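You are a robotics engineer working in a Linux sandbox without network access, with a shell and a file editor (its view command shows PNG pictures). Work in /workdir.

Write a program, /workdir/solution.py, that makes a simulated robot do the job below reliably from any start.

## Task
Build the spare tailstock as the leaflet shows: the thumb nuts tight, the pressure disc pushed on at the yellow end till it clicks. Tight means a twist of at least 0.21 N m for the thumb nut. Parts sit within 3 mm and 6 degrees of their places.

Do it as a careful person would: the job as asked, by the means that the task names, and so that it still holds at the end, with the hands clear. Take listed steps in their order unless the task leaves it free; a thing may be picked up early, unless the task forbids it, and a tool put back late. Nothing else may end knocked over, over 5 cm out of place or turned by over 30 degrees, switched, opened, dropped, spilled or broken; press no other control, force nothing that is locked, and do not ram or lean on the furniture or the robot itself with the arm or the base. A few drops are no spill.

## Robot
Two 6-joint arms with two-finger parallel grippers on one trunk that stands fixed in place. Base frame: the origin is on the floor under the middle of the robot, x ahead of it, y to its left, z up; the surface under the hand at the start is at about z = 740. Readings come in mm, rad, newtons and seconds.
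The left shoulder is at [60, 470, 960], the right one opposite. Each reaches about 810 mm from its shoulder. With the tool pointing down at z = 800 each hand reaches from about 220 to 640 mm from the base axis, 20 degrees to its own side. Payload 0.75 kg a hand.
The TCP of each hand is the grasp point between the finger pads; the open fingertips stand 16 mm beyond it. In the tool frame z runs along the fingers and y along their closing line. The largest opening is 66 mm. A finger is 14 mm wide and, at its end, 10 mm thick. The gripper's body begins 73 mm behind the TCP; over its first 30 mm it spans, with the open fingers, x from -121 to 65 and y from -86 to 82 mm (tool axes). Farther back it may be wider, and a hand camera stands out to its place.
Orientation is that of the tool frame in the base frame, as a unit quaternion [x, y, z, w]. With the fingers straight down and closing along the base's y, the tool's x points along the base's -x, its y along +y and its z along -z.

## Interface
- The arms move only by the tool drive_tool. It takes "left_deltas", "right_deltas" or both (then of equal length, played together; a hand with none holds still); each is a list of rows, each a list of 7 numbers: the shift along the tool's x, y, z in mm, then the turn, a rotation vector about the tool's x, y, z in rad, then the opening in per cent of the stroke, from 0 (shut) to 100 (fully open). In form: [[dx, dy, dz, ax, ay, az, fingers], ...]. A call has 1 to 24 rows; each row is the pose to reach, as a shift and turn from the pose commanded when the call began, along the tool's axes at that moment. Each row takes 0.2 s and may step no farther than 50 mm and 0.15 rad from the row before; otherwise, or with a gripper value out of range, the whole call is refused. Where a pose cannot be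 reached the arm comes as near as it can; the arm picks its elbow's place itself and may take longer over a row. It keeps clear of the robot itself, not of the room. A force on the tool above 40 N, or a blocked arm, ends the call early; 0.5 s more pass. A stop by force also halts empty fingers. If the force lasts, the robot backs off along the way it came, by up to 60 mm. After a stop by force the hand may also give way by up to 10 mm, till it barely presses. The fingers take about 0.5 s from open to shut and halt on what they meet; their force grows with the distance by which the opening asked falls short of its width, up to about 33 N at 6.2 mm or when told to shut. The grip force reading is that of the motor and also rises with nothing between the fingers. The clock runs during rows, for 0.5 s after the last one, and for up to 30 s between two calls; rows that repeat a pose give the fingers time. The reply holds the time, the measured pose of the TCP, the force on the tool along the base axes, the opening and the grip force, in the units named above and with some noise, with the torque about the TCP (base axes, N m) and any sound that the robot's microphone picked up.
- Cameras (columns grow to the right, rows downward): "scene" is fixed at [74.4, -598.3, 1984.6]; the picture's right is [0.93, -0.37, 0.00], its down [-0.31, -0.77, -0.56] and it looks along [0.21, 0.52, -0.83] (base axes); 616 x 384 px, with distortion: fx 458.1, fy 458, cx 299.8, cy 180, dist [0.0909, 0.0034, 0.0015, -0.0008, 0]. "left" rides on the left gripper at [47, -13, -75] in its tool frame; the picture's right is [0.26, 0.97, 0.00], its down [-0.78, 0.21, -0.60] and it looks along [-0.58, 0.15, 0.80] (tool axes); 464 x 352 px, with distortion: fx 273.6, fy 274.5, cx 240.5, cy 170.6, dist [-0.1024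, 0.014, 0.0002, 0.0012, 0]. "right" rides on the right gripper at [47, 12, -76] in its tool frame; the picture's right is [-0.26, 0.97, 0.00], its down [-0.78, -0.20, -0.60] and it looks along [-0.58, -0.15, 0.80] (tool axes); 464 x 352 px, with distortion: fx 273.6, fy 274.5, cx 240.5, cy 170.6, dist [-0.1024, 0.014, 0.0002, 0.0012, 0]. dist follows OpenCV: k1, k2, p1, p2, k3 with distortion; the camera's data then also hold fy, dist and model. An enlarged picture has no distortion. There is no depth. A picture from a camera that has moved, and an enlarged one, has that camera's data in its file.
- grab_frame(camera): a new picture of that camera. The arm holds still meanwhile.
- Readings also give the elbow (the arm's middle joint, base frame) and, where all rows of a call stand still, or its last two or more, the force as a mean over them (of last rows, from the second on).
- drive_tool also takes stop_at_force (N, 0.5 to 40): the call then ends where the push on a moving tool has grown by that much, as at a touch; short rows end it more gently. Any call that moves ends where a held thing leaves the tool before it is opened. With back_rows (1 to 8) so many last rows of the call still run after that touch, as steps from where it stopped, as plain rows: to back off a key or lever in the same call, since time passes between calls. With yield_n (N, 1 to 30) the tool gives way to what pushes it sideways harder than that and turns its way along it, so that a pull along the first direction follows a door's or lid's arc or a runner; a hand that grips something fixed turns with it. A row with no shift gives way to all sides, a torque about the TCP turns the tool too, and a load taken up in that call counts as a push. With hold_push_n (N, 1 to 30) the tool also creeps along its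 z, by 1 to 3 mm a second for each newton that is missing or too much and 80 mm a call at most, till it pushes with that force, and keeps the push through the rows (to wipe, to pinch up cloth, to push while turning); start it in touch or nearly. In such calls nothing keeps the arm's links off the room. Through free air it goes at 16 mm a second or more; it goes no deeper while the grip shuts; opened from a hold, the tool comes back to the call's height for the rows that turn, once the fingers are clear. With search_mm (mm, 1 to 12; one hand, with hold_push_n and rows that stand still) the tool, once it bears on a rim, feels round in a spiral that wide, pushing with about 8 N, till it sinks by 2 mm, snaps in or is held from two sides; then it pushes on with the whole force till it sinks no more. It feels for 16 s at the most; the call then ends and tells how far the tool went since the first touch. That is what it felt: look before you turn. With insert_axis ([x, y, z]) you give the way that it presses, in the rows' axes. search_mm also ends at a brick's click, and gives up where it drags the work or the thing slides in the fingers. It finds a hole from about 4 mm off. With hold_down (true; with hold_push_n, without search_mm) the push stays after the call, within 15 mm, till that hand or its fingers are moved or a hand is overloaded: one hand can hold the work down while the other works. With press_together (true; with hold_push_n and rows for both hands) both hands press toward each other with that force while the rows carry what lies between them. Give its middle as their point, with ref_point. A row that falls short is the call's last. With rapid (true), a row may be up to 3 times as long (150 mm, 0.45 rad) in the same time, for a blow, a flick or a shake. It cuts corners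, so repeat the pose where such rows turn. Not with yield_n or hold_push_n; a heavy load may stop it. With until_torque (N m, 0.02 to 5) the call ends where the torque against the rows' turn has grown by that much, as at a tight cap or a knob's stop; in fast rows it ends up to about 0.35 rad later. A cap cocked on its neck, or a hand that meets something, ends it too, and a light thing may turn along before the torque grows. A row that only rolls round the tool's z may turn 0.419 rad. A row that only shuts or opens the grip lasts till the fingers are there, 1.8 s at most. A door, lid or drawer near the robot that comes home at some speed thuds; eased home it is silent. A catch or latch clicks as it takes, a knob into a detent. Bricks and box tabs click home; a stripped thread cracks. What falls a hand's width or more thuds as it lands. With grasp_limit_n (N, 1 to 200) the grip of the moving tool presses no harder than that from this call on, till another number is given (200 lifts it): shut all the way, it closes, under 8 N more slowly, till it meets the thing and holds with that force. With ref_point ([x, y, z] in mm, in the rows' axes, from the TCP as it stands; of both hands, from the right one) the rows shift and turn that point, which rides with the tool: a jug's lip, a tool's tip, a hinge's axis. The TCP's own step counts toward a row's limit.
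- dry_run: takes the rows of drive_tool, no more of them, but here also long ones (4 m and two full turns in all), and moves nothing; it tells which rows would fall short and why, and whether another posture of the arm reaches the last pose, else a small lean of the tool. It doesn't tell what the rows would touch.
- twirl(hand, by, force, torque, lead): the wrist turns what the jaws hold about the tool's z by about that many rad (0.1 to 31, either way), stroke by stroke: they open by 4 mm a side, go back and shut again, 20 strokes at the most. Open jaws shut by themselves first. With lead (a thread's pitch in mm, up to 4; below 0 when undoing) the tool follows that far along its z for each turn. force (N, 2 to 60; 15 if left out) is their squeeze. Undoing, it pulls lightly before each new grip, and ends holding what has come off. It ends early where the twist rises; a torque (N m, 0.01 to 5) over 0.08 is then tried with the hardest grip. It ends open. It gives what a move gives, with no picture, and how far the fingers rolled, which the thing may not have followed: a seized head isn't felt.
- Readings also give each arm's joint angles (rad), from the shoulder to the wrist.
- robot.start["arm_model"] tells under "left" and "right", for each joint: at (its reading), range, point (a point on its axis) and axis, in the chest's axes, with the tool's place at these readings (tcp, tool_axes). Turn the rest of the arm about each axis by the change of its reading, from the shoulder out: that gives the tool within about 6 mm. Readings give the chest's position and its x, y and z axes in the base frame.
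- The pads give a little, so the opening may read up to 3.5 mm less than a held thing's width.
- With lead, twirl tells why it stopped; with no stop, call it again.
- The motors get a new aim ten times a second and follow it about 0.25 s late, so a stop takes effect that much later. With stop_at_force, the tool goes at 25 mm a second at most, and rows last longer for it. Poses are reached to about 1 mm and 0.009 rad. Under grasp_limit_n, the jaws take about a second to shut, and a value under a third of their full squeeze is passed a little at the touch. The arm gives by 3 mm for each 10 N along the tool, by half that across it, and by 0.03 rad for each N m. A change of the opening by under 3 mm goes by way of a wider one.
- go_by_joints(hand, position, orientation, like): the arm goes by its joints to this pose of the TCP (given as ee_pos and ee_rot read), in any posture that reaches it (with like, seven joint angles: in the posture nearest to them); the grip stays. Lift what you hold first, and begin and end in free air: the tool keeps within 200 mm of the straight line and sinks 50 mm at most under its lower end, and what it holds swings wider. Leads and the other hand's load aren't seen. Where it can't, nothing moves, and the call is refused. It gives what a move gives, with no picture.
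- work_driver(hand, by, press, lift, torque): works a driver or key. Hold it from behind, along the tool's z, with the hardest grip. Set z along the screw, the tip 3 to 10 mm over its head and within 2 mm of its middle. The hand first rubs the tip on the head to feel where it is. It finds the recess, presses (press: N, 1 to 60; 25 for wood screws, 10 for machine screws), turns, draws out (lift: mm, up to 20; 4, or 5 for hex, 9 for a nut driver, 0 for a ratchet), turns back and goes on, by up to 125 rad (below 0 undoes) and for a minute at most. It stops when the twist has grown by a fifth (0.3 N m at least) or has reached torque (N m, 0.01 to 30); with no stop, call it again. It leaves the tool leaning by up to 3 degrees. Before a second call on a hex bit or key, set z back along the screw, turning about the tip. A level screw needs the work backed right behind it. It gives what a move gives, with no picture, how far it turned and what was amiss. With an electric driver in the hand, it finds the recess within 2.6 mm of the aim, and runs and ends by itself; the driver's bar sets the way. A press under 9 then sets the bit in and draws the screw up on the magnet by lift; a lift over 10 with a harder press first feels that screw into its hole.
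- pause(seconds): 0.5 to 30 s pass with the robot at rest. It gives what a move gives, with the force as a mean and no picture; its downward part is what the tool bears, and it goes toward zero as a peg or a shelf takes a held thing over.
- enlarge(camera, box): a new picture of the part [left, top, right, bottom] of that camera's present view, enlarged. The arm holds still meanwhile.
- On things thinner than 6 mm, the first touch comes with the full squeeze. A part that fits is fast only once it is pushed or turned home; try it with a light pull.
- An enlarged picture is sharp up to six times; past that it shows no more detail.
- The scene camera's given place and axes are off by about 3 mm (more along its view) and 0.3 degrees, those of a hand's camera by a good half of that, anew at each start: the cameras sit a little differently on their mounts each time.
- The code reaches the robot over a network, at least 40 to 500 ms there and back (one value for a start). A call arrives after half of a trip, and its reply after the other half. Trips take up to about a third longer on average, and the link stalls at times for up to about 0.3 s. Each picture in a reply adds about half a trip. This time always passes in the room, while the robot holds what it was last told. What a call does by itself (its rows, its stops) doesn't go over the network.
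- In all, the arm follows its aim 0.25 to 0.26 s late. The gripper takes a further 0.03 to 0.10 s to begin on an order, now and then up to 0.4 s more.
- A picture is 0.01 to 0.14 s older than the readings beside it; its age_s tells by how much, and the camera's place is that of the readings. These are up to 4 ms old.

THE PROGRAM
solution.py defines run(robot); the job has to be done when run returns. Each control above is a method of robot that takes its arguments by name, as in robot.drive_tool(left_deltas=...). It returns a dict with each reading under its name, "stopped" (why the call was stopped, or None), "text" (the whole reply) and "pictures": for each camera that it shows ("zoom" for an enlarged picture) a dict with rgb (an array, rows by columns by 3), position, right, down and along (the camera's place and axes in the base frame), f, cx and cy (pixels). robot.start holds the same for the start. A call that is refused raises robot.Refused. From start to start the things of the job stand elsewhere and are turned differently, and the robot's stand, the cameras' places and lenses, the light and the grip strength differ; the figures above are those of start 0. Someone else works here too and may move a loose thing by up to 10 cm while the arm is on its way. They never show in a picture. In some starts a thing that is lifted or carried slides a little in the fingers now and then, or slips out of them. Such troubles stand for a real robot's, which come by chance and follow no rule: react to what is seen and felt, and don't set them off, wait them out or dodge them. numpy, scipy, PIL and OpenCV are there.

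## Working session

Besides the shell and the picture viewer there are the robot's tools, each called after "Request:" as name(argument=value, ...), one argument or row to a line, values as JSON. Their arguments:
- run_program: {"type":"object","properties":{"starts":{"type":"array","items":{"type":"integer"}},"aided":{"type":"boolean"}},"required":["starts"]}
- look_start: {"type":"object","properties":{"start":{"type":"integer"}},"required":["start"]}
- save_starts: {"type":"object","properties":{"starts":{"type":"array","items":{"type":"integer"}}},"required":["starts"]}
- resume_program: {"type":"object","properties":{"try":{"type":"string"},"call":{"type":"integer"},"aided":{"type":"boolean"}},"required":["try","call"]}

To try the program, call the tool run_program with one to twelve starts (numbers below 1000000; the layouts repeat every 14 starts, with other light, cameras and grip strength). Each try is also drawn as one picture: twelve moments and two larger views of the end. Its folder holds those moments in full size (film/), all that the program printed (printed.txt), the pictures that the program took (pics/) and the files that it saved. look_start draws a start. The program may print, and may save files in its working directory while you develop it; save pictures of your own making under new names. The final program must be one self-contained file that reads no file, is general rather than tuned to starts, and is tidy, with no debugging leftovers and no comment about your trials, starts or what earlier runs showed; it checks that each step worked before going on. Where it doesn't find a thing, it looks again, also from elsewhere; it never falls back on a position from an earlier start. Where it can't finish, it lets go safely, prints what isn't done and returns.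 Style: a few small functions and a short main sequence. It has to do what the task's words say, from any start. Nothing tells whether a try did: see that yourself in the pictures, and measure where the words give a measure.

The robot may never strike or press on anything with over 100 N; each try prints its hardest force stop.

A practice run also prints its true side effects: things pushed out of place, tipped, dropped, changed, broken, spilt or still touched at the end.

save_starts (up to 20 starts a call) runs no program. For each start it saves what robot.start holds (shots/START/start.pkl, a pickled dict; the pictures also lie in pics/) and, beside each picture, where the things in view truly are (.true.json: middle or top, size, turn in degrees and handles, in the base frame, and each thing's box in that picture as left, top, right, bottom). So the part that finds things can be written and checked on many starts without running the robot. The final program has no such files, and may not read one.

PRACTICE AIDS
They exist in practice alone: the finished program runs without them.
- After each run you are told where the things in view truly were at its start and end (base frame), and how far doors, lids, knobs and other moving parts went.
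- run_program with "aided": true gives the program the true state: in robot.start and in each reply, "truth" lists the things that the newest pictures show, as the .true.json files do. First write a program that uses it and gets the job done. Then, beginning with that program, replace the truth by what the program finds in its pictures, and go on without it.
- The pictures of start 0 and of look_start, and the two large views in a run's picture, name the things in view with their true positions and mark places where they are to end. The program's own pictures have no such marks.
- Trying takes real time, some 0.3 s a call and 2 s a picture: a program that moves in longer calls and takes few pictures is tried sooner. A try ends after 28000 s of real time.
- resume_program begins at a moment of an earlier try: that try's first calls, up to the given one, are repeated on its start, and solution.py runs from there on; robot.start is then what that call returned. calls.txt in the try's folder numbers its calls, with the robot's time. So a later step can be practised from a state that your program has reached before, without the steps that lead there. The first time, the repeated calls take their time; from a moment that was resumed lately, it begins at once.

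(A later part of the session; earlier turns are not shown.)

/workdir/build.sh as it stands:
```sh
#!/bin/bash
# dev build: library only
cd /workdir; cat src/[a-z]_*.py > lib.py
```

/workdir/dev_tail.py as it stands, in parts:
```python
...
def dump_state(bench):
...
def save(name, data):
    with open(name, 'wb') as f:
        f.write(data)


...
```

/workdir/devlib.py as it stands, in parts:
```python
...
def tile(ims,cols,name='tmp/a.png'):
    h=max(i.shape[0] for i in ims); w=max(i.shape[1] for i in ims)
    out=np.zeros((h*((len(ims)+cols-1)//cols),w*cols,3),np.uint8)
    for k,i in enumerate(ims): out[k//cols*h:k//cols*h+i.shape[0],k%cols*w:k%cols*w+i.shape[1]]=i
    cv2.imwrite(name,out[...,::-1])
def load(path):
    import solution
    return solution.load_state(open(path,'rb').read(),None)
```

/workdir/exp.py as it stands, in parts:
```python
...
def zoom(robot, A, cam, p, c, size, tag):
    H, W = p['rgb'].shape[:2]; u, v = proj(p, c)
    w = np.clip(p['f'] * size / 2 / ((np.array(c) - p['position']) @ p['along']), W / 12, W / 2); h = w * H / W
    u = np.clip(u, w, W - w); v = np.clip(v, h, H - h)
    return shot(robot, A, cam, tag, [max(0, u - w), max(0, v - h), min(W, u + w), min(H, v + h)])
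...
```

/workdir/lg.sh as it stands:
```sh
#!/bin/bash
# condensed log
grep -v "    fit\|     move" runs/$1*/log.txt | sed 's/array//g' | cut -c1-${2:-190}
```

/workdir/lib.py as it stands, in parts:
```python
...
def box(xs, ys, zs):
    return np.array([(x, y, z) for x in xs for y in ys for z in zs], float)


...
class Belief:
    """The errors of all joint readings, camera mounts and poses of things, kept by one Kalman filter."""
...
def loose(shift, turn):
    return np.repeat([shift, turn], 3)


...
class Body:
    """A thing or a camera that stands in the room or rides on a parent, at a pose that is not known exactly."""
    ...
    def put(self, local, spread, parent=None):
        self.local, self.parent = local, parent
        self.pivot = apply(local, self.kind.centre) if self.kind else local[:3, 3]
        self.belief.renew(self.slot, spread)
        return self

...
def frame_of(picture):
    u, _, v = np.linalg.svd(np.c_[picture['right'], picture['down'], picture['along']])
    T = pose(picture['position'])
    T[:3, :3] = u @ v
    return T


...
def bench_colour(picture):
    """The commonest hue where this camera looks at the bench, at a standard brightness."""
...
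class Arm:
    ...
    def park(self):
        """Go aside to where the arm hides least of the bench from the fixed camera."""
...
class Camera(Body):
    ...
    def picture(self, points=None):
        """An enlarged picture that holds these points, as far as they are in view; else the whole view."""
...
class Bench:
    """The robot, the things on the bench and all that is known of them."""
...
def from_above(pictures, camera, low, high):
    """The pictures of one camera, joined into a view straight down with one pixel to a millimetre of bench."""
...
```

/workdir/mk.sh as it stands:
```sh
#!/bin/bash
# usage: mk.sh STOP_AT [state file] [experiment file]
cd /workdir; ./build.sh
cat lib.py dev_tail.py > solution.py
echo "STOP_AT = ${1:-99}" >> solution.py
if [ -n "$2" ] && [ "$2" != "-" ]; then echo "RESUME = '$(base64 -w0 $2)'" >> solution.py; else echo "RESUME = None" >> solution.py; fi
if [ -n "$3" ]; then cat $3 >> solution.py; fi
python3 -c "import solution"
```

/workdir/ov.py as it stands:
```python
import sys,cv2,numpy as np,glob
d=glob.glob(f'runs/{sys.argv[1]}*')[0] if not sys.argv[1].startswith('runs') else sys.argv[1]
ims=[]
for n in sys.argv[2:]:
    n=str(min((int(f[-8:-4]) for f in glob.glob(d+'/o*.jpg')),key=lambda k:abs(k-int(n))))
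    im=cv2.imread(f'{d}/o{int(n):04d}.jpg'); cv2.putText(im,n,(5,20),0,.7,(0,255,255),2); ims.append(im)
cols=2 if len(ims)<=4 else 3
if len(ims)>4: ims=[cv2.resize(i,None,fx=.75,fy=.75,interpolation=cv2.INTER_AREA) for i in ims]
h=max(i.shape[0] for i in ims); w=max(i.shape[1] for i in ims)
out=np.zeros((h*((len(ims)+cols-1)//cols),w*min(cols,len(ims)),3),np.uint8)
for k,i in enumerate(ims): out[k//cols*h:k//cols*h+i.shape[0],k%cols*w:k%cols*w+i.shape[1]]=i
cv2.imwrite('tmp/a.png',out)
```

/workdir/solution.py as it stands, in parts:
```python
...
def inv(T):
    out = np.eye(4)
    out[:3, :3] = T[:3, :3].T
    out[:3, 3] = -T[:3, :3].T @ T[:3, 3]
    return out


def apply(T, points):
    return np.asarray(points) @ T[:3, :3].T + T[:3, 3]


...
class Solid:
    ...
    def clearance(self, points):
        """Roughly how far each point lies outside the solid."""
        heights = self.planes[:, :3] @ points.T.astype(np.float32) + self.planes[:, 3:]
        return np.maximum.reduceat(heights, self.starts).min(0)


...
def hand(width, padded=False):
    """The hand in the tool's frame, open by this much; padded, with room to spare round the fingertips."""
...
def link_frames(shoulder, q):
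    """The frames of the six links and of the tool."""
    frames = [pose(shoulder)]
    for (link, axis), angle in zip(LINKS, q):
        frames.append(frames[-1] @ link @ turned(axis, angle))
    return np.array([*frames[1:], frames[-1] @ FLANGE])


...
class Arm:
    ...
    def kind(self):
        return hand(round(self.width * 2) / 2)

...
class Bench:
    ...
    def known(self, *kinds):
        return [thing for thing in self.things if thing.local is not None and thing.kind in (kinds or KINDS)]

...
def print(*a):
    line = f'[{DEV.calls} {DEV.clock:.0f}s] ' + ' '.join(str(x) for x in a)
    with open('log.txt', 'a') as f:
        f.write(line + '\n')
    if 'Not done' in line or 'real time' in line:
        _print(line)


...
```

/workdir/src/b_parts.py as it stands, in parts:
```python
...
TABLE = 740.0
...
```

```bash
cd /workdir; cat t_find.py; cat devlib.py | head -80; ls runs/024_start3/pics | head -20; ls shots | tr '\n' ' '; ls runs/007_start13 | head -30; ./lg.sh 024_start3 420 | head -3; ./lg.sh 024_start6 420 | head -24
```

```text
from devlib import *
import sys,lib
class B(Bench):
    def __init__(s):
        s.belief=Belief(); s.things=[Body(s.belief,k) for k in KINDS for _ in range(k.count)]; s.arms=[]; s.plate=s.things[0]
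ims=[]
for i in eval(sys.argv[1]):
    log=pickle.load(open(glob.glob(f'runs/00[67]_start{i}/log.pkl')[0],'rb'))
    b=B(); b.camera=cam=Body(b.belief).put(frame_of(log[0]),loose(0,0)); cam.colour=bench_colour(log[1])
    t=time.time()
    v=from_above(log[1:],cam,(190,-560),(720,660))
    for k in KINDS:
        find(b,v,k)
    print(i,'missing',[t.kind.name for t in b.things if t.local is None],round(time.time()-t,1),b.belief.mean[cam.slot]*[1,1,1,1e3,1e3,1e3])
    print('   ',' '.join('%s%s:%.2f%s'%(t.kind.name[:3],t.centre[:2].round().astype(int),b.fit(v,t,enough=2,search=False).share,{1:'',-1:'F',0:'S'}[round(t.pose[2,2])]) for t in b.known()))
    ims.append(draw(v,b.solids()))
    pickle.dump([(t.kind.name,t.pose) for t in b.known()],open(f'tmp/layout{i}.pkl','wb'))
pickle.dump(ims,open("tmp/ims%s.pkl"%sys.argv[2],"wb"))
from lib import *
import pickle,glob,time,json
np.set_printoptions(precision=2,suppress=True,linewidth=170)
def draw(view,solids,scale=1,colour=(255,0,0),img=None):
    im=cv2.resize(np.uint8(view.rgb.clip(0,255)),None,fx=scale,fy=scale,interpolation=cv2.INTER_CUBIC) if img is None else img
    for i,(s,T) in enumerate(solids):
        try: e=view.edges(s,T,solids[:i]+solids[i+1:],T[:3,3],step=3)
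        except Exception as ex: continue
        for p in e.pixel:
            u,v=((p+.5)*scale).astype(int)
            im[v:v+1+(scale>1.9),u:u+1+(scale>1.9)]=colour
    return im
def tile(ims,cols,name='tmp/a.png'):
    h=max(i.shape[0] for i in ims); w=max(i.shape[1] for i in ims)
    out=np.zeros((h*((len(ims)+cols-1)//cols),w*cols,3),np.uint8)
    for k,i in enumerate(ims): out[k//cols*h:k//cols*h+i.shape[0],k%cols*w:k%cols*w+i.shape[1]]=i
    cv2.imwrite(name,out[...,::-1])
def load(path):
    import solution
    return solution.load_state(open(path,'rb').read(),None)
000_left.json
000_left.png
000_right.json
000_right.png
000_scene.json
000_scene.png
009_zoom.json
009_zoom.png
010_zoom.json
010_zoom.png
011_zoom.json
011_zoom.png
012_zoom.json
012_zoom.png
013_zoom.json
013_zoom.png
014_zoom.json
014_zoom.png
015_zoom.json
015_zoom.png
0 1 10 11 12 13 2 3 4 5 6 7 8 9 calls.txt
film
film.png
log.pkl
pics
printed.txt
solution.py
[14 17s] survey pla[444 145] spi[600 193] nut[ 337 -182] blo[344 337] cap[ 544 -209] cap[554 -49] she[ 633 -199]F she[ 436 -199]F she[523 498] she[456 389] dis[592  76]S spi[604 237]S nut[ 431 -103]F nut[ 366 -329] nut[ 324 -241] nut[ 328 -184] missing ['block']
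[30 83s] ===== 0 a block real 101 errors [ 1.6  0.2 -0.5 -3.4  0.6 -0.5] [ 1.5  0.7 -0.9 -3.8 -2.2 -0.5]
[32 88s] inspect block left [344. 337. 761.] -> [(([344.5, 338.9, 761. ]), 1.0)]
[14 16s] survey pla[390 155] spi[565 157] nut[ 302 -164] blo[293 352] blo[333 553] cap[ 437 -157] cap[376  15] she[424 353] she[408 -90]F she[ 586 -185]F dis[552  40]S spi[570 201]S nut[247  10]S nut[ 218 -114] nut[ 292 -295] nut[ 304 -158]S missing ['shell']
[30 85s] ===== 0 a block real 98 errors [ 0.4 -0.2 -0.2 -0.3 -0.8 -2. ] [ 0.3 -0.  -0.6  0.7 -1.8  0.9]
[32 90s] inspect block left [293. 352. 761.] -> [(([295.9, 345.1, 760.9]), 1.0)]
[32 90s] take block left at [296. 345. 761.] tool z [ 0. -0. -1.] cost 2.2 relay None
[39 106s]   taken True width 27.9 of 28
[50 127s]   mounted True [ 0.32  0.62  0.68 -0.48  0.16  0.06] tool [-0.04  0.52 21.72] q6 -0.81 w 27.9 F [-6.8, 8.1, -3.4] [-0.22, -0.29, -0.03]
[53 132s]   SEATED True [-0.15  0.34  0.06  0.13  0.07  0.03] tool [-1.42  1.62 63.41] q6 -0.81 w 35.9 F [-3.6, 3.7, -1.3] [-0.24, -0.11, -0.01]
[53 132s] ===== 1 a block real 147 errors [ 0.3 -0.2  0.2 -0.1 -0.9 -2.4] [ 0.4 -0.  -0.6  0.7 -1.8  0.9]
[55 138s] inspect block left [333. 553. 761.] -> [(([334.1, 548. , 761. ]), 1.0)]
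[55 138s] take block left at [334. 548. 761.] tool z [ 0. -0. -1.] cost 2.1 relay None
[61 150s]   taken True width 27.8 of 28
[70 167s]   mounted True [ 0.14 -1.    1.4  -0.4   0.46  0.18] tool [ 0.01 -1.05 22.81] q6 -0.65 w 27.8 F [-3.0, 4.3, -0.5] [0.15, 0.12, -0.01]
[73 171s]   SEATED True [-0.49 -0.17  0.77  0.06  0.22 -0.23] tool [-0.32 -0.35 66.81] q6 -0.65 w 35.7 F [8.5, -7.5, -1.5] [0.3, 0.21, -0.04]
[73 171s] ===== 2 a lower shell real 184 errors [ 0.3 -0.2  0.  -0.1 -0.9 -2.2] [ 0.3 -0.  -0.7  0.6 -1.8  1. ]
[75 179s] inspect shell left [424. 353. 750.] -> [(([428.2, 350.2, 750.4]), 1.0)]
[75 179s] take shell left at [428. 350. 750.] tool z [ 0.  0. -1.] cost 2.0 relay None
[82 196s]   taken True width 37.1 of 37.2
[92 216s]   mounted True [ 0.19 -0.61  1.8  -0.11  0.08 -0.18] tool [-0.66 -0.51 23.11] q6 2.32 w 37.1 F [-2.0, 2.7, 3.3] [0.04, 0.15, 0.03]
[95 221s]   SEATED True [ 0.2  -0.06  1.71  0.08 -0.13 -0.19] tool [-0.87 -1.87 69.18] q6 2.31 w 45.0 F [4.0, -3.5, -1.0] [0.05, 0.13, -0.01]
[95 221s] ===== 3 a lower shell real 248 errors [ 0.4 -0.3  0.  -0.3 -0.9 -1.7] [ 0.3 -0.  -0.6  0.6 -1.8  1.1]
[101 248s] inspect shell right [408. -90. 750.] -> [(([414.8, -93.3, 750.4]), -1.0)]
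[103 254s] inspect shell right [415. -93. 750.] -> [(([414.6, -92. , 750.4]), -1.0)]
[105 261s] inspect shell right [415. -92. 750.] -> [(([415. , -92.2, 750.4]), -1.0)]
[107 267s] inspect shell right [415. -92. 750.] -> [(([414.7, -91.3, 750.4]), -1.0)]
```

```bash
cd /workdir; cat >> devlib.py <<'E'
def pic(path):
    d=json.load(open(path[:-4]+'.json')); d['rgb']=cv2.imread(path)[...,::-1].copy(); return d
E
cat runs/024_start3/pics/009_zoom.json | head -c 700; echo
cat > t22.py <<'E'
from devlib import *
import sys
ims=[]
for r in sys.argv[1:]:
    pics=[pic(p) for p in sorted(glob.glob(f'runs/{r}/pics/*zoom.png'))[:8]]
    cam=Body(Belief()).put(frame_of(pics[0]),loose(0,0)); cam.colour=bench_colour(pics[0])
    v=from_above(pics,cam,(180,-590),(730,680))
    ims.append(np.uint8(v.rgb.clip(0,255)))
tile(ims,1)
E
python3 t22.py 024_start3 024_start6
```

```text
{"position": [-536.7, 821.3, 2141.9], "right": [-0.5978, -0.8017, 0.0], "down": [-0.5848, 0.4361, -0.684], "along": [0.5483, -0.4089, -0.7295], "f": 2488.3, "cx": -287.5, "cy": 287.6, "age_s": 0.086}
```

View /workdir/tmp/a.png

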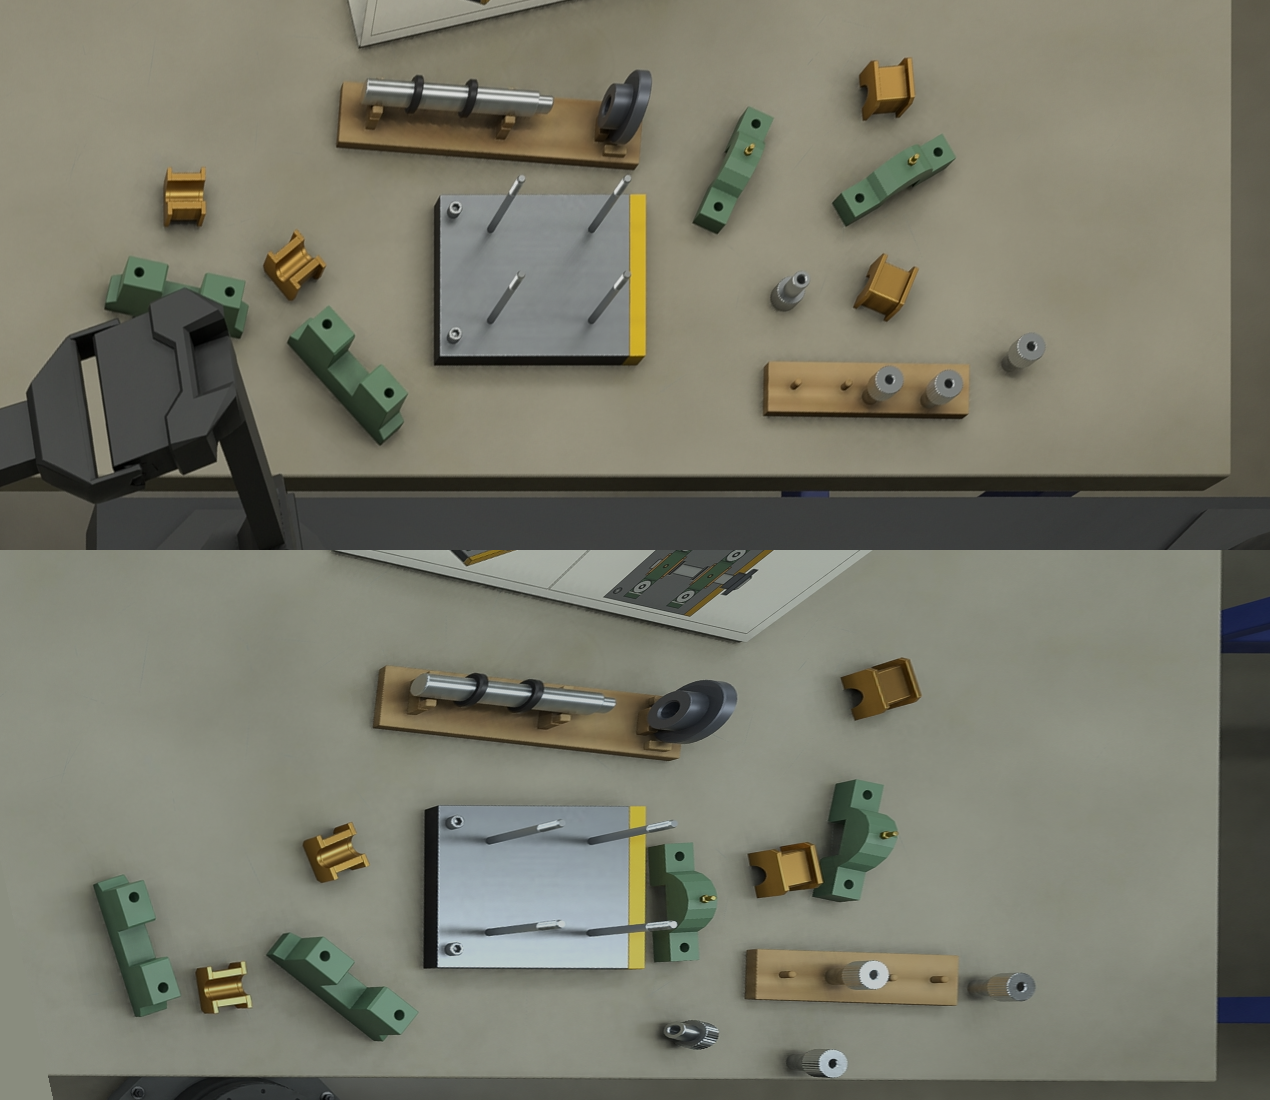

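```bash
cd /workdir; python3 ov.py 024_start12 686 688 697 699; grep -n "^\[69[7-9]\|^\[7[0-9][0-9]" runs/024_start12/log.txt | cut -c1-190 | head -30
```

```text
810:[697 1704s]     fit plate 0.87/124 moved [ 0.32 -0.02 -0.1 ] 0.1
811:[697 1704s]     fit spindle 0.00/0 moved [0. 0. 0.] 0.0
812:[697 1704s]     fit disc* 0.62/195 moved [ 0.13  1.48 -2.95] 0.8
813:[697 1704s]     fit disc* 0.69/206 moved [-0.23  2.18 -5.99] 1.2
814:[697 1704s]     fit disc* 0.69/204 moved [-0.31  2.22 -6.32] 1.7
815:[698 1708s]       move l 10 by [   4.3 -119.2 -139.3] miss [-0.1 -1.2  3.6] dq [-159  475 -379   15 -147 -115] mq [ -3   4 -22   8  23  -9] shift [-0.6 -1.7  0.9] F [0.0, 1.6, -1.8] R 56
816:[699 1710s]       move l 4 by [ 0.1 22.2 -3.5] miss [ 0.3  0.5 -5.2] dq [ 28 -69 150 -27 -75  59] mq [ 0 11 -3  4 -3  3] shift [-1.4 -1.8  5. ] F [0.9, -2.6, -3.8] R 548
817:[700 1710s]     fit plate 0.85/95 moved [-0.84  0.59 -0.6 ] 0.2
818:[700 1710s]     fit spindle 0.80/13 moved [ 0.11 -0.17 -0.2 ] 0.3
819:[700 1710s]     fit disc* 0.69/203 moved [-0.08  0.2  -0.56] 0.5
820:[700 1710s]     fit disc* 0.70/202 moved [-0.1   0.25 -0.74] 0.6
821:[700 1710s]     fit disc* 0.69/200 moved [-0.2   0.3  -0.92] 0.9
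822:[701 1713s]       move l 3 by [-0.8  9.8  4.9] miss [1.6 0.5 1.3] dq [ 13 -38  59 -17 -19  30] mq [ 1 -1 -3  6  1  3] shift [-2.1 -2.2  4.6] F [7.6, -6.5, -3.4] R 541
823:[702 1715s]       move l 4 by [-1.6 -0.5 -1.2] miss [-1.3  0.   0.6] dq [-1  1  2 -5 -1 -3] mq [-2 -3  3  2  1 -5] shift [-1.6 -2.1  4.2] F [3.3, -4.1, -3.4] R 541
824:[703 1717s]       move l 4 by [ 1.3 -0.  -0.6] miss [ 0.2  0.6 -0.6] dq [ 1  2 -3 -1 -1  4] mq [ 0  4 -8  6 10 -4] shift [-1.9 -2.   3.8] F [-1.4, 1.9, -3.5] R 541
825:[704 1719s]       move l 3 by [-0.1  9.4  0.5] miss [-0.  -0.8  0.3] dq [ 13 -30  58 -14 -29  28] mq [-1  2 -5  1  4  0] shift [-1.9 -2.   3.8] F [11.7, -10.9, -2.2] R 534
826:[705 1720s]       move l 2 by [ 0.1  7.3 -0.3] miss [-0.4 -0.3  0.5] dq [  9 -18  36  -6 -15  16] mq [-1 -1  0  0  1  2] shift [-1.9 -2.   3.8] F [6.6, -5.7, -3.5] R 529
827:[706 1720s]     fit plate 0.85/40 moved [ 0.31 -0.08 -0.14] 0.1
828:[706 1720s]     fit spindle 0.00/0 moved [0. 0. 0.] 0.0
829:[706 1720s]     fit disc* 0.64/198 moved [-0.05  0.11 -0.06] 0.4
830:[706 1720s]     fit disc* 0.64/196 moved [-0.06  0.16 -0.18] 0.5
831:[706 1720s]     fit disc* 0.65/195 moved [-0.2   0.21 -0.41] 0.8
832:[706 1720s]   mounted True [-0.93 -5.49  0.48  0.25  0.12  0.11] tool [ -0.86 -12.25  22.88] q6 -2.19 w 53.8 F [6.6, -5.7, -3.5] [-0.09, -0.03, 0.0]
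833:[707 1723s] TEXT drive_tool ['heard: snap']
834:[707 1723s]       move l 4 by [ 0.   7.1 -0.1] miss [-0.4 -2.   1. ] dq [  9 -17  32  -6 -12  17] mq [-3  1 -5  0  1 11] shift [-1.9 -2.   3.8] F [4.9, -6.3, -5.4] R 524
835:[709 1727s]       move l 4 by [ 0.2  8.3 44.1] miss [-0.8  1.3 -3. ] dq [ 11 -85   0  17  83 -22] mq [ 2  3  4 -6  1  1] shift [-1.8 -2.5  5.3] F [12.8, -11.4, 0.9] R 525
836:[710 1727s]     fit plate 0.82/115 moved [-0.6  -0.1  -0.55] 0.1
837:[710 1727s]     fit spindle 0.69/59 moved [0.08 0.14 1.49] 0.5
838:[710 1727s]     fit disc 0.66/130 moved [ 0.35 -0.36 -0.31] 0.1
839:[710 1727s]     fit disc 0.65/130 moved [ 0.26 -0.26 -1.29] 1.0
```

View /workdir/tmp/a.png

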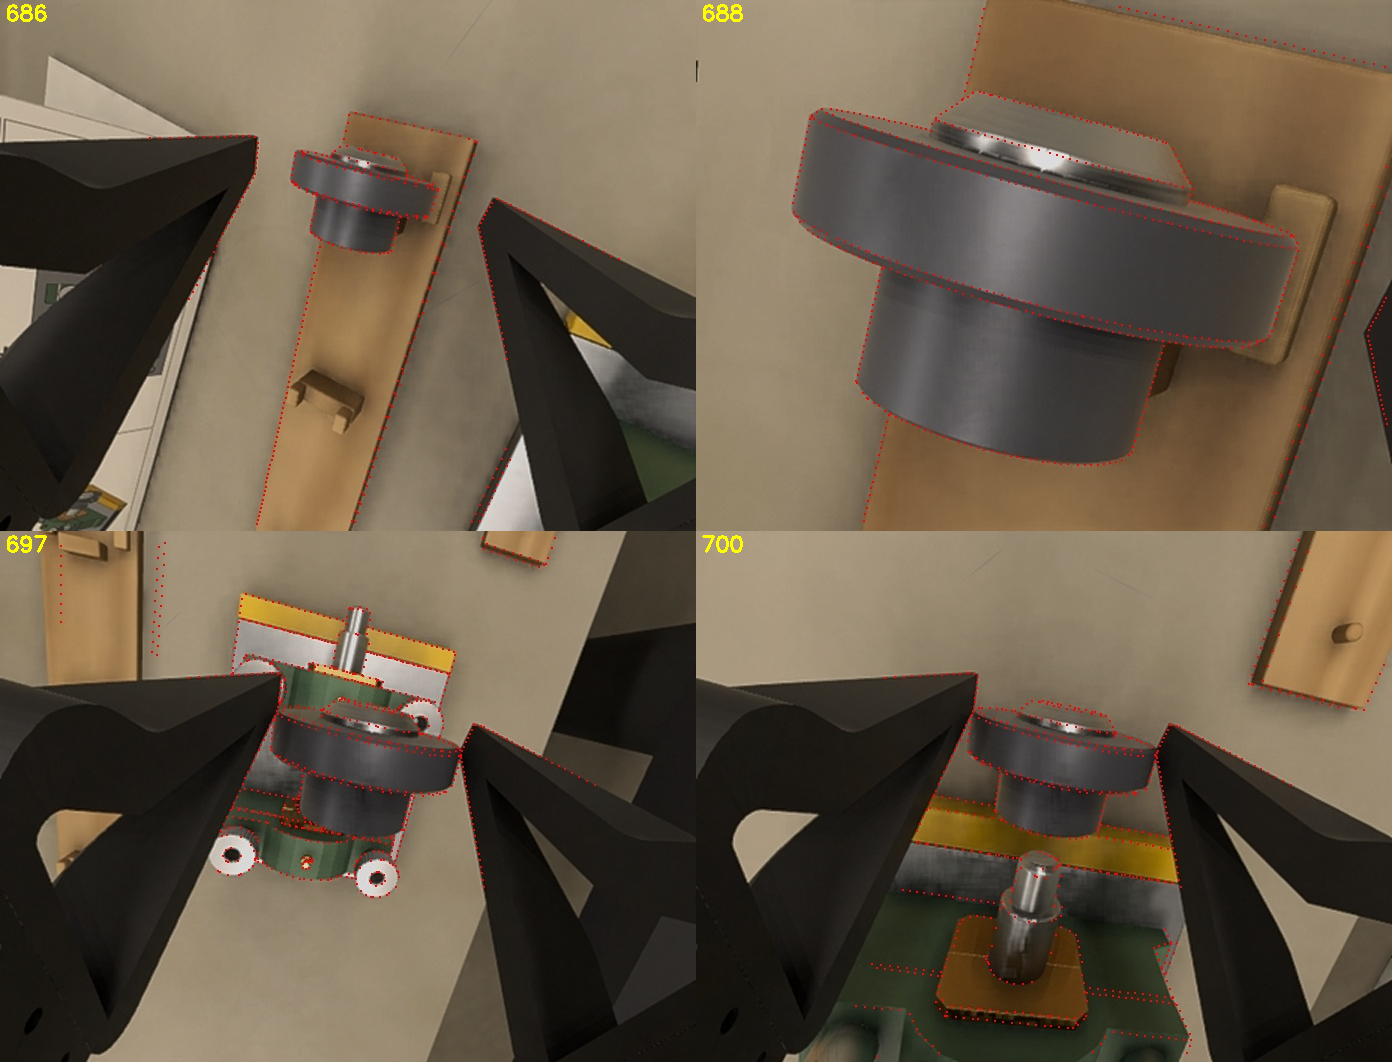

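```bash
cd /workdir; export OMP_NUM_THREADS=1 OPENBLAS_NUM_THREADS=1; ls runs/024_start12/*.state | tail -12 | tr '\n' ' '; cat > t23.py <<'E'
from devlib import *
import solution as S
b=load('runs/024_start12/s0687.state')
arm=b.arms[0]
mv=[]
with open('runs/024_start12/moves.pkl','rb') as f:
    try:
        while 1: mv.append(pickle.load(f))
    except EOFError: pass
for m in mv:
    if 685<=m['call']<=693:
        for name,q in (('goal',m['path'][-1]),('got',m['q'])):
            T=S.link_frames(arm.shoulder,q+arm.error)[-1]
            out=[]
            for t in b.known():
                c=S.apply(S.inv(T)@t.pose,t.kind.cloud); d=S.hand(66).clearance(c)
                if d.min()<15: out.append((t.kind.name,round(float(d.min()),1),c[d.argmin()].round()))
            print(m['call'],name,T[:3,3].round(1),out)
E
python3 t23.py
```

```text
runs/024_start12/s0644.state runs/024_start12/s0651.state runs/024_start12/s0658.state runs/024_start12/s0667.state runs/024_start12/s0676.state runs/024_start12/s0683.state runs/024_start12/s0686.state runs/024_start12/s0688.state runs/024_start12/s0697.state runs/024_start12/s0700.state runs/024_start12/s0706.state runs/024_start12/s0710.state Traceback (most recent call last):
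  File "/workdir/t23.py", line 3, in <module>
    b=load('runs/024_start12/s0687.state')
  File "/workdir/devlib.py", line 20, in load
    return solution.load_state(open(path,'rb').read(),None)
                               ~~~~^^^^^^^^^^^
FileNotFoundError: [Errno 2] No such file or directory: 'runs/024_start12/s0687.state'
```

```bash
cd /workdir; export OMP_NUM_THREADS=1 OPENBLAS_NUM_THREADS=1; sed -i 's/s0687/s0688/' t23.py; python3 t23.py
```

```text
685 goal [579.4  28.3 835.7] [('nut', 12.0, array([-34.,  87., -71.]))]
685 got [576.7  29.6 825.7] [('nut', 8.2, array([-30.,  80., -77.]))]
687 goal [587.3  32.1 805.5] [('plate', 12.9, array([-35.,  85., -84.])), ('block', 11.7, array([-34.,  96., -61.])), ('cap', 5.3, array([-27.,  88., -73.])), ('disc', 7.0, array([-3., 25., 22.])), ('nut', -1.5, array([-20.,  79., -97.]))]
687 got [586.5  30.4 811.9] [('cap', 8.9, array([-31.,  90., -68.])), ('disc', 7.6, array([-6., 26., 23.])), ('nut', 1.8, array([-24.,  81., -93.]))]
689 goal [592.3  31.2 797.1] [('plate', 9.8, array([-32.,  85., -93.])), ('spindle rest', 14.7, array([-12.,  40.,  30.])), ('block', 8.8, array([-31.,  90., -66.])), ('cap', 3.1, array([-25.,  83., -80.])), ('disc', 4.9, array([  5., -28.,  21.])), ('nut', -2.4, array([-20.,  80., -99.]))]
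689 got [593.7  26.5 804.6] [('block', 15.0, array([-37.,  94., -64.])), ('cap', 8.1, array([-30.,  92., -80.])), ('disc', 2.6, array([-1., 30., 18.])), ('nut', 0.8, array([ -23.,   79., -103.]))]
690 goal [592.3  31.2 797.3] [('plate', 9.8, array([-32.,  86., -93.])), ('spindle rest', 14.7, array([-12.,  41.,  30.])), ('block', 8.8, array([-31.,  90., -66.])), ('cap', 3.1, array([-25.,  83., -80.])), ('disc', 4.8, array([-5., 28., 19.])), ('nut', -2.5, array([-20.,  80., -99.]))]
690 got [594.7  28.  815.5] [('cap', 11.4, array([-33.,  91., -71.])), ('disc', 3.1, array([ 1., 30., 19.])), ('nut', 2.8, array([-25.,  87., -98.]))]
691 goal [599.3  28.9 785.4] [('plate', 7.3, array([ -29.,   86., -107.])), ('spindle rest', 4.9, array([-5., 38., 20.])), ('block', 6.4, array([-28.,  90., -79.])), ('cap', 0.7, array([-23.,  83., -93.])), ('disc', 5.1, array([ 5., 28., 14.])), ('nut', 3.5, array([ -24.,   74., -106.]))]
691 got [602.9  23.8 797.2] [('plate', 13.0, array([ -35.,   92., -103.])), ('spindle rest', 13.5, array([-9., 45., 28.])), ('block', 12.8, array([-35.,  95., -76.])), ('cap', 6.6, array([-29.,  90., -90.])), ('disc', -2.2, array([ 0., 36.,  9.])), ('nut', 2.9, array([ -25.,   86., -104.]))]
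693 goal [605.8  26.7 827.1] [('disc', 0.4, array([ 1., 34., 16.])), ('nut', 9.3, array([-31.,  92., -88.]))]
693 got [610.5  28.  832.1] [('disc', 0.4, array([-0., 36., 16.])), ('nut', 11.4, array([-33.,  95., -88.]))]
```

```bash
cd /workdir; cat t_plan.py; cat edit.py; ls tmp/*.pkl | tr '\n' ' '
```

```text
from devlib import *
import sys,lib
class R:
    def __init__(s,i): s.start=pickle.load(open(f'shots/{i}/start.pkl','rb'))
for i in eval(sys.argv[1]):
    b=Bench(R(i))
    for name,T in pickle.load(open(f'tmp/layout{i}.pkl','rb')):
        th=next(t for t in b.things if t.kind.name==name and t.local is None); th.put(T,flat(5,.03))
    for a in b.arms: a.parked=True
    print('layout',i,'plate',b.plate.centre.round())
    t0=time.time(); out=[]
    for seat in SEATS:
        for leg in range(4):
            ly=b.lying(seat.kind)
            if not ly: out.append(seat.kind.name+':MISSING'); break
            p=min((plan(b,t,seat) for t in ly),key=lambda p:p.cost)
            T0=p.thing.pose@p.pick
            goal=(b.plate.pose@seat.pose if p.relay is None else p.relay)@p.end
            T1=goal@p.start@p.grip.pose
            out.append('%s:%s%.1f(%d,%d)%s'%(seat.kind.name[:3],p.arm.side[0],p.cost-2*p.legs,np.degrees(np.arccos(-T0[2,2].clip(-1,1))),np.degrees(np.arccos(-T1[2,2].clip(-1,1))),'' if p.relay is None else '>'))
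            if p.cost>NEVER: out[-1]+='NEVER%s'%p.thing.centre.round(); p.thing.put(inv(b.plate.pose)@b.plate.pose@seat.pose,flat(1,.01),b.plate); break
            if p.relay is None:
                p.thing.put(inv(b.plate.pose)@goal,flat(1,.01),b.plate); break
            p.thing.put(goal,flat(1,.01))
    print('   ',' '.join(out),round(time.time()-t0,1))
def sub(p,*pairs):
    p='/workdir/'+p
    s=open(p).read()
    for a,b in zip(pairs[::2],pairs[1::2]):
        assert s.count(a)==1,(p,a,s.count(a))
        s=s.replace(a,b)
    open(p,'w').write(s)
tmp/ims0.pkl tmp/ims1.pkl tmp/kin.pkl tmp/kin2.pkl tmp/layout0.pkl tmp/layout1.pkl tmp/layout10.pkl tmp/layout11.pkl tmp/layout12.pkl tmp/layout13.pkl tmp/layout2.pkl tmp/layout3.pkl tmp/layout4.pkl tmp/layout5.pkl tmp/layout6.pkl tmp/layout7.pkl tmp/layout8.pkl tmp/layout9.pkl 
```

```bash
cd /workdir; cat > e5.py <<'E'
def EXPERIMENT(robot):
    bench = Bench(robot)
    for arm in bench.arms:
        arm.park()
    tiles = [box((x - 145, x + 145), (y - 170, y + 170), [TABLE]) for x in (325, 585) for y in (-420, -110, 200, 510)]
    pics = [bench.camera.picture(tile) for tile in tiles]
    r = robot.grab_frame(camera='scene')
    save('survey.pkl', _pickle.dumps((pics, r.get('truth'), dump_state(bench))))
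E
./mk.sh 99 - e5.py
```

```text
(no output)
```

Request:
run_program(
  starts=[98,99,100,101,102,103,104,105,106,107,108,109],
  aided=true,
)

```text
start 98: the program ran to its end; ended at 18 s after 15 calls; force stops 0; side effects: none; picture: runs/025_start98/film.png
truly, at the start (base frame, mm): 
truly, at the end (base frame, mm): 
Traceback (most recent call last):
  File "solution.py", line 1754, in run
    p = DEV.bench.camera.picture(apply(DEV.bench.plate.pose, box((-100, 100), (-130, 110), (0, 100))))
                                       ^^^^^^^^^^^^^^^^^^^^
  File "solution.py", line 359, in pose
    return self.base @ pose(self.pivot + error[:3], error[3:]) @ shifted(self.local, -self.pivot)
                            ^^^^^^^^^^
AttributeError: 'Body' object has no attribute 'pivot'

[14 15s] real time 14

start 99: the program ran to its end; ended at 18 s after 15 calls; force stops 0; side effects: none; picture: runs/025_start99/film.png
truly, at the start (base frame, mm): 
truly, at the end (base frame, mm): 
Traceback (most recent call last):
  File "solution.py", line 1754, in run
    p = DEV.bench.camera.picture(apply(DEV.bench.plate.pose, box((-100, 100), (-130, 110), (0, 100))))
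                                       ^^^^^^^^^^^^^^^^^^^^
  File "solution.py", line 359, in pose
    return self.base @ pose(self.pivot + error[:3], error[3:]) @ shifted(self.local, -self.pivot)
                            ^^^^^^^^^^
AttributeError: 'Body' object has no attribute 'pivot'

[14 15s] real time 15

start 100: the program ran to its end; ended at 19 s after 16 calls; force stops 0; side effects: none; picture: runs/025_start100/film.png
truly, at the start (base frame, mm): 
truly, at the end (base frame, mm): 
Traceback (most recent call last):
  File "solution.py", line 1754, in run
    p = DEV.bench.camera.picture(apply(DEV.bench.plate.pose, box((-100, 100), (-130, 110), (0, 100))))
                                       ^^^^^^^^^^^^^^^^^^^^
  File "solution.py", line 359, in pose
    return self.base @ pose(self.pivot + error[:3], error[3:]) @ shifted(self.local, -self.pivot)
                            ^^^^^^^^^^
AttributeError: 'Body' object has no attribute 'pivot'

[15 17s] real time 18

start 101: the program ran to its end; ended at 15 s after 15 calls; force stops 0; side effects: none; picture: runs/025_start101/film.png
truly, at the start (base frame, mm): bearing half middle [520.0, 502.0, 750.0], turned -89.0 degrees; bearing half middle [432.0, -196.0, 750.0], turned -113.0 degrees; bearing block middle [341.0, 340.0, 761.0], turned 132.0 degrees; bearing cap middle [540.0, -206.0, 759.0], turned -150.0 degrees; bearing half middle [452.0, 393.0, 750.0], turned -50.0 degrees; bearing half middle [629.0, -196.0, 750.0], turned -85.0 degrees; bearing block middle [415.0, 509.0, 761.0], turned 168.0 degrees; bearing cap middle [550.0, -45.0, 759.0], turned 66.0 degrees; steel spindle middle [601.0, 240.0, 773.0], turned 176.0 degrees; thumb nut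 middle [428.0, -101.0, 753.0], turned 127.0 degrees; thumb nut middle [324.0, -181.0, 762.0], turned -85.0 degrees; thumb nut middle [320.0, -239.0, 762.0], turned -15.0 degrees; thumb nut middle [362.0, -327.0, 753.0], turned 148.0 degrees; pressure disc middle [589.0, 79.0, 777.0], turned 178.0 degrees; nut board middle [333.0, -180.0, 748.0], turned -91.0 degrees; spindle rest middle [597.0, 196.0, 755.0], turned -94.0 degrees
truly, at the end (base frame, mm): bearing half middle [520.0, 502.0, 750.0], turned -89.0 degrees; bearing half middle [432.0, -196.0, 750.0], turned -113.0 degrees; bearing block middle [341.0, 340.0, 761.0], turned 132.0 degrees; bearing cap middle [540.0, -206.0, 759.0], turned -150.0 degrees; bearing half middle [452.0, 393.0, 750.0], turned -50.0 degrees; bearing half middle [629.0, -196.0, 750.0], turned -85.0 degrees; bearing block middle [415.0, 509.0, 761.0], turned 168.0 degrees; bearing cap middle [550.0, -45.0, 759.0], turned 66.0 degrees; steel spindle middle [601.0, 240.0, 773.0], turned 176.0 degrees; thumb nut middle [428.0, -101.0, 753.0], turned 127.0 degrees; thumb nut middle [324.0, -181.0, 762.0], turned -85.0 degrees; thumb nut middle [320.0, -239.0, 762.0], turned -15.0 degrees; thumb nut middle [362.0, -327.0, 753.0], turned 148.0 degrees; pressure disc middle [589.0, 79.0, 777.0], turned 178.0 degrees
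Traceback (most recent call last):
  File "solution.py", line 1754, in run
    p = DEV.bench.camera.picture(apply(DEV.bench.plate.pose, box((-100, 100), (-130, 110), (0, 100))))
                                       ^^^^^^^^^^^^^^^^^^^^
  File "solution.py", line 359, in pose
    return self.base @ pose(self.pivot + error[:3], error[3:]) @ shifted(self.local, -self.pivot)
                            ^^^^^^^^^^
AttributeError: 'Body' object has no attribute 'pivot'

[14 14s] real time 14

start 102: the program ran to its end; ended at 25 s after 16 calls; force stops 0; side effects: none; picture: runs/025_start102/film.png
truly, at the start (base frame, mm): 
truly, at the end (base frame, mm): 
Traceback (most recent call last):
  File "solution.py", line 1754, in run
    p = DEV.bench.camera.picture(apply(DEV.bench.plate.pose, box((-100, 100), (-130, 110), (0, 100))))
                                       ^^^^^^^^^^^^^^^^^^^^
  File "solution.py", line 359, in pose
    return self.base @ pose(self.pivot + error[:3], error[3:]) @ shifted(self.local, -self.pivot)
                            ^^^^^^^^^^
AttributeError: 'Body' object has no attribute 'pivot'

[15 17s] real time 20

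start 103: the program ran to its end; ended at 18 s after 15 calls; force stops 0; side effects: none; picture: runs/025_start103/film.png
truly, at the start (base frame, mm): bearing half middle [453.0, 308.0, 750.0], turned 15.0 degrees; bearing half middle [385.0, -151.0, 750.0], turned -101.0 degrees; bearing block middle [318.0, 424.0, 761.0], turned -158.0 degrees; bearing cap middle [391.0, -44.0, 759.0], turned -94.0 degrees; bearing half middle [251.0, 309.0, 750.0], turned 31.0 degrees; bearing half middle [448.0, -236.0, 750.0], turned -108.0 degrees; bearing block middle [496.0, 509.0, 761.0], turned -6.0 degrees; bearing cap middle [495.0, -100.0, 759.0], turned -173.0 degrees; steel spindle middle [541.0, 203.0, 773.0], turned -174.0 degrees; thumb nut middle [256.0, 40.0, 753.0], turned -90.0 degrees; thumb nut middle [285.0, -105.0, 762.0], turned -90.0 degrees; thumb nut middle [347.0, -205.0, 753.0], turned -179.0 degrees; thumb nut middle [351.0, -302.0, 753.0], turned -126.0 degrees; pressure disc middle [559.0, 43.0, 777.0], turned -171.0 degrees; nut board middle [285.0, -130.0, 748.0], turned -90.0 degrees; spindle rest middle [545.0, 160.0, 755.0], turned -84.0 degrees
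truly, at the end (base frame, mm): bearing half middle [453.0, 308.0, 750.0], turned 15.0 degrees; bearing half middle [385.0, -151.0, 750.0], turned -101.0 degrees; bearing block middle [318.0, 424.0, 761.0], turned -158.0 degrees; bearing cap middle [391.0, -44.0, 759.0], turned -94.0 degrees; bearing half middle [251.0, 309.0, 750.0], turned 31.0 degrees; bearing half middle [448.0, -236.0, 750.0], turned -108.0 degrees; bearing block middle [496.0, 509.0, 761.0], turned -6.0 degrees; bearing cap middle [495.0, -100.0, 759.0], turned -173.0 degrees; steel spindle middle [541.0, 203.0, 773.0], turned -174.0 degrees; thumb nut middle [256.0, 40.0, 753.0], turned -90.0 degrees; thumb nut middle [285.0, -105.0, 762.0], turned -90.0 degrees; thumb nut middle [347.0, -205.0, 753.0], turned -179.0 degrees; thumb nut middle [351.0, -302.0, 753.0], turned -126.0 degrees; pressure disc middle [559.0, 43.0, 777.0], turned -171.0 degrees
Traceback (most recent call last):
  File "solution.py", line 1754, in run
    p = DEV.bench.camera.picture(apply(DEV.bench.plate.pose, box((-100, 100), (-130, 110), (0, 100))))
                                       ^^^^^^^^^^^^^^^^^^^^
  File "solution.py", line 359, in pose
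    return self.base @ pose(self.pivot + error[:3], error[3:]) @ shifted(self.local, -self.pivot)
                            ^^^^^^^^^^
AttributeError: 'Body' object has no attribute 'pivot'

[14 16s] real time 15

start 104: the program ran to its end; ended at 17 s after 16 calls; force stops 0; side effects: none; picture: runs/025_start104/film.png
truly, at the start (base frame, mm): 
truly, at the end (base frame, mm): 
Traceback (most recent call last):
  File "solution.py", line 1754, in run
    p = DEV.bench.camera.picture(apply(DEV.bench.plate.pose, box((-100, 100), (-130, 110), (0, 100))))
                                       ^^^^^^^^^^^^^^^^^^^^
  File "solution.py", line 359, in pose
    return self.base @ pose(self.pivot + error[:3], error[3:]) @ shifted(self.local, -self.pivot)
                            ^^^^^^^^^^
AttributeError: 'Body' object has no attribute 'pivot'

[15 15s] real time 17

start 105: the program ran to its end; ended at 19 s after 16 calls; force stops 0; side effects: none; picture: runs/025_start105/film.png
truly, at the start (base frame, mm): bearing half middle [559.0, 400.0, 750.0], turned 127.0 degrees; bearing half middle [427.0, -152.0, 750.0], turned -82.0 degrees; bearing block middle [322.0, 499.0, 761.0], turned -158.0 degrees; bearing cap middle [631.0, -231.0, 759.0], turned 17.0 degrees; bearing half middle [459.0, 497.0, 750.0], turned 0.0 degrees; bearing half middle [497.0, -119.0, 750.0], turned -109.0 degrees; bearing block middle [306.0, 275.0, 761.0], turned -36.0 degrees; bearing cap middle [514.0, 30.0, 759.0], turned -79.0 degrees; steel spindle middle [623.0, 235.0, 773.0], turned 179.0 degrees; thumb nut middle [411.0, 4.0, 753.0], turned -173.0 degrees; thumb nut middle [289.0, -59.0, 753.0], turned -113.0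 degrees; thumb nut middle [490.0, -55.0, 753.0], turned 101.0 degrees; thumb nut middle [421.0, -218.0, 753.0], turned -135.0 degrees; pressure disc middle [621.0, 73.0, 777.0], turned -178.0 degrees; nut board middle [335.0, -80.0, 748.0], turned -90.0 degrees
truly, at the end (base frame, mm): bearing half middle [559.0, 400.0, 750.0], turned 127.0 degrees; bearing half middle [427.0, -152.0, 750.0], turned -82.0 degrees; bearing block middle [322.0, 499.0, 761.0], turned -158.0 degrees; bearing cap middle [631.0, -231.0, 759.0], turned 17.0 degrees; bearing half middle [459.0, 497.0, 750.0], turned 0.0 degrees; bearing half middle [497.0, -119.0, 750.0], turned -109.0 degrees; bearing block middle [306.0, 275.0, 761.0], turned -36.0 degrees; bearing cap middle [514.0, 30.0, 759.0], turned -79.0 degrees; steel spindle middle [623.0, 235.0, 773.0], turned 179.0 degrees; thumb nut middle [411.0, 4.0, 753.0], turned -173.0 degrees; thumb nut middle [289.0, -59.0, 753.0], turned -113.0 degrees; thumb nut middle [490.0, -55.0, 753.0], turned 101.0 degrees; thumb nut middle [421.0, -218.0, 753.0], turned -135.0 degrees; pressure disc middle [621.0, 73.0, 777.0], turned -178.0 degrees
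Traceback (most recent call last):
  File "solution.py", line 1754, in run
    p = DEV.bench.camera.picture(apply(DEV.bench.plate.pose, box((-100, 100), (-130, 110), (0, 100))))
                                       ^^^^^^^^^^^^^^^^^^^^
  File "solution.py", line 359, in pose
    return self.base @ pose(self.pivot + error[:3], error[3:]) @ shifted(self.local, -self.pivot)
                            ^^^^^^^^^^
AttributeError: 'Body' object has no attribute 'pivot'

[15 17s] real time 15

start 106: the program ran to its end; ended at 20 s after 16 calls; force stops 0; side effects: none; picture: runs/025_start106/film.png
truly, at the start (base frame, mm): 
truly, at the end (base frame, mm): 
Traceback (most recent call last):
  File "solution.py", line 1754, in run
    p = DEV.bench.camera.picture(apply(DEV.bench.plate.pose, box((-100, 100), (-130, 110), (0, 100))))
                                       ^^^^^^^^^^^^^^^^^^^^
  File "solution.py", line 359, in pose
    return self.base @ pose(self.pivot + error[:3], error[3:]) @ shifted(self.local, -self.pivot)
                            ^^^^^^^^^^
AttributeError: 'Body' object has no attribute 'pivot'

[15 17s] real time 18

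start 107: the program ran to its end; ended at 18 s after 16 calls; force stops 0; side effects: none; picture: runs/025_start107/film.png
truly, at the start (base frame, mm): 
truly, at the end (base frame, mm): 
Traceback (most recent call last):
  File "solution.py", line 1754, in run
    p = DEV.bench.camera.picture(apply(DEV.bench.plate.pose, box((-100, 100), (-130, 110), (0, 100))))
                                       ^^^^^^^^^^^^^^^^^^^^
  File "solution.py", line 359, in pose
    return self.base @ pose(self.pivot + error[:3], error[3:]) @ shifted(self.local, -self.pivot)
                            ^^^^^^^^^^
AttributeError: 'Body' object has no attribute 'pivot'

[15 17s] real time 17

start 108: the program ran to its end; ended at 21 s after 16 calls; force stops 0; side effects: none; picture: runs/025_start108/film.png
truly, at the start (base frame, mm): bearing half middle [566.0, 260.0, 750.0], turned -171.0 degrees; bearing half middle [443.0, -283.0, 750.0], turned -89.0 degrees; bearing block middle [342.0, 213.0, 761.0], turned 85.0 degrees; bearing cap middle [378.0, -131.0, 759.0], turned -83.0 degrees; bearing half middle [313.0, 147.0, 750.0], turned 112.0 degrees; bearing half middle [538.0, -355.0, 750.0], turned -86.0 degrees; bearing block middle [300.0, 388.0, 761.0], turned -89.0 degrees; bearing cap middle [554.0, -261.0, 759.0], turned 180.0 degrees; steel spindle middle [534.0, 31.0, 773.0], turned -178.0 degrees; thumb nut middle [275.0, -136.0, 753.0], turned -69.0 degrees; thumb nut middle [232.0, -244.0, 753.0], turned 79.0 degrees; thumb nut middle [342.0, -317.0, 753.0], turned -72.0 degrees; thumb nut middle [501.0, -425.0, 753.0], turned 54.0 degrees; pressure disc middle [538.0, -130.0, 777.0], turned -176.0 degrees; spindle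 rest middle [534.0, -13.0, 755.0], turned -88.0 degrees; nut board middle [285.0, -280.0, 748.0], turned -90.0 degrees
truly, at the end (base frame, mm): bearing half middle [566.0, 260.0, 750.0], turned -171.0 degrees; bearing half middle [443.0, -283.0, 750.0], turned -89.0 degrees; bearing block middle [342.0, 213.0, 761.0], turned 85.0 degrees; bearing cap middle [378.0, -131.0, 759.0], turned -83.0 degrees; bearing half middle [313.0, 147.0, 750.0], turned 112.0 degrees; bearing half middle [538.0, -355.0, 750.0], turned -86.0 degrees; bearing block middle [300.0, 388.0, 761.0], turned -89.0 degrees; bearing cap middle [554.0, -261.0, 759.0], turned 180.0 degrees; steel spindle middle [534.0, 31.0, 773.0], turned -178.0 degrees; thumb nut middle [275.0, -136.0, 753.0], turned -69.0 degrees; thumb nut middle [232.0, -244.0, 753.0], turned 79.0 degrees; thumb nut middle [342.0, -317.0, 753.0], turned -72.0 degrees; thumb nut middle [501.0, -425.0, 753.0], turned 54.0 degrees; pressure disc middle [538.0, -130.0, 777.0], turned -176.0 degrees; nut board middle [285.0, -280.0, 748.0], turned -90.0 degrees
Traceback (most recent call last):
  File "solution.py", line 1754, in run
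    p = DEV.bench.camera.picture(apply(DEV.bench.plate.pose, box((-100, 100), (-130, 110), (0, 100))))
                                       ^^^^^^^^^^^^^^^^^^^^
  File "solution.py", line 359, in pose
    return self.base @ pose(self.pivot + error[:3], error[3:]) @ shifted(self.local, -self.pivot)
                            ^^^^^^^^^^
AttributeError: 'Body' object has no attribute 'pivot'

[15 16s] real time 18

start 109: the program ran to its end; ended at 22 s after 16 calls; force stops 0; side effects: none; picture: runs/025_start109/film.png
truly, at the start (base frame, mm): 
truly, at the end (base frame, mm): 
Traceback (most recent call last):
  File "solution.py", line 1754, in run
    p = DEV.bench.camera.picture(apply(DEV.bench.plate.pose, box((-100, 100), (-130, 110), (0, 100))))
                                       ^^^^^^^^^^^^^^^^^^^^
  File "solution.py", line 359, in pose
    return self.base @ pose(self.pivot + error[:3], error[3:]) @ shifted(self.local, -self.pivot)
                            ^^^^^^^^^^
AttributeError: 'Body' object has no attribute 'pivot'

[15 17s] real time 20
```

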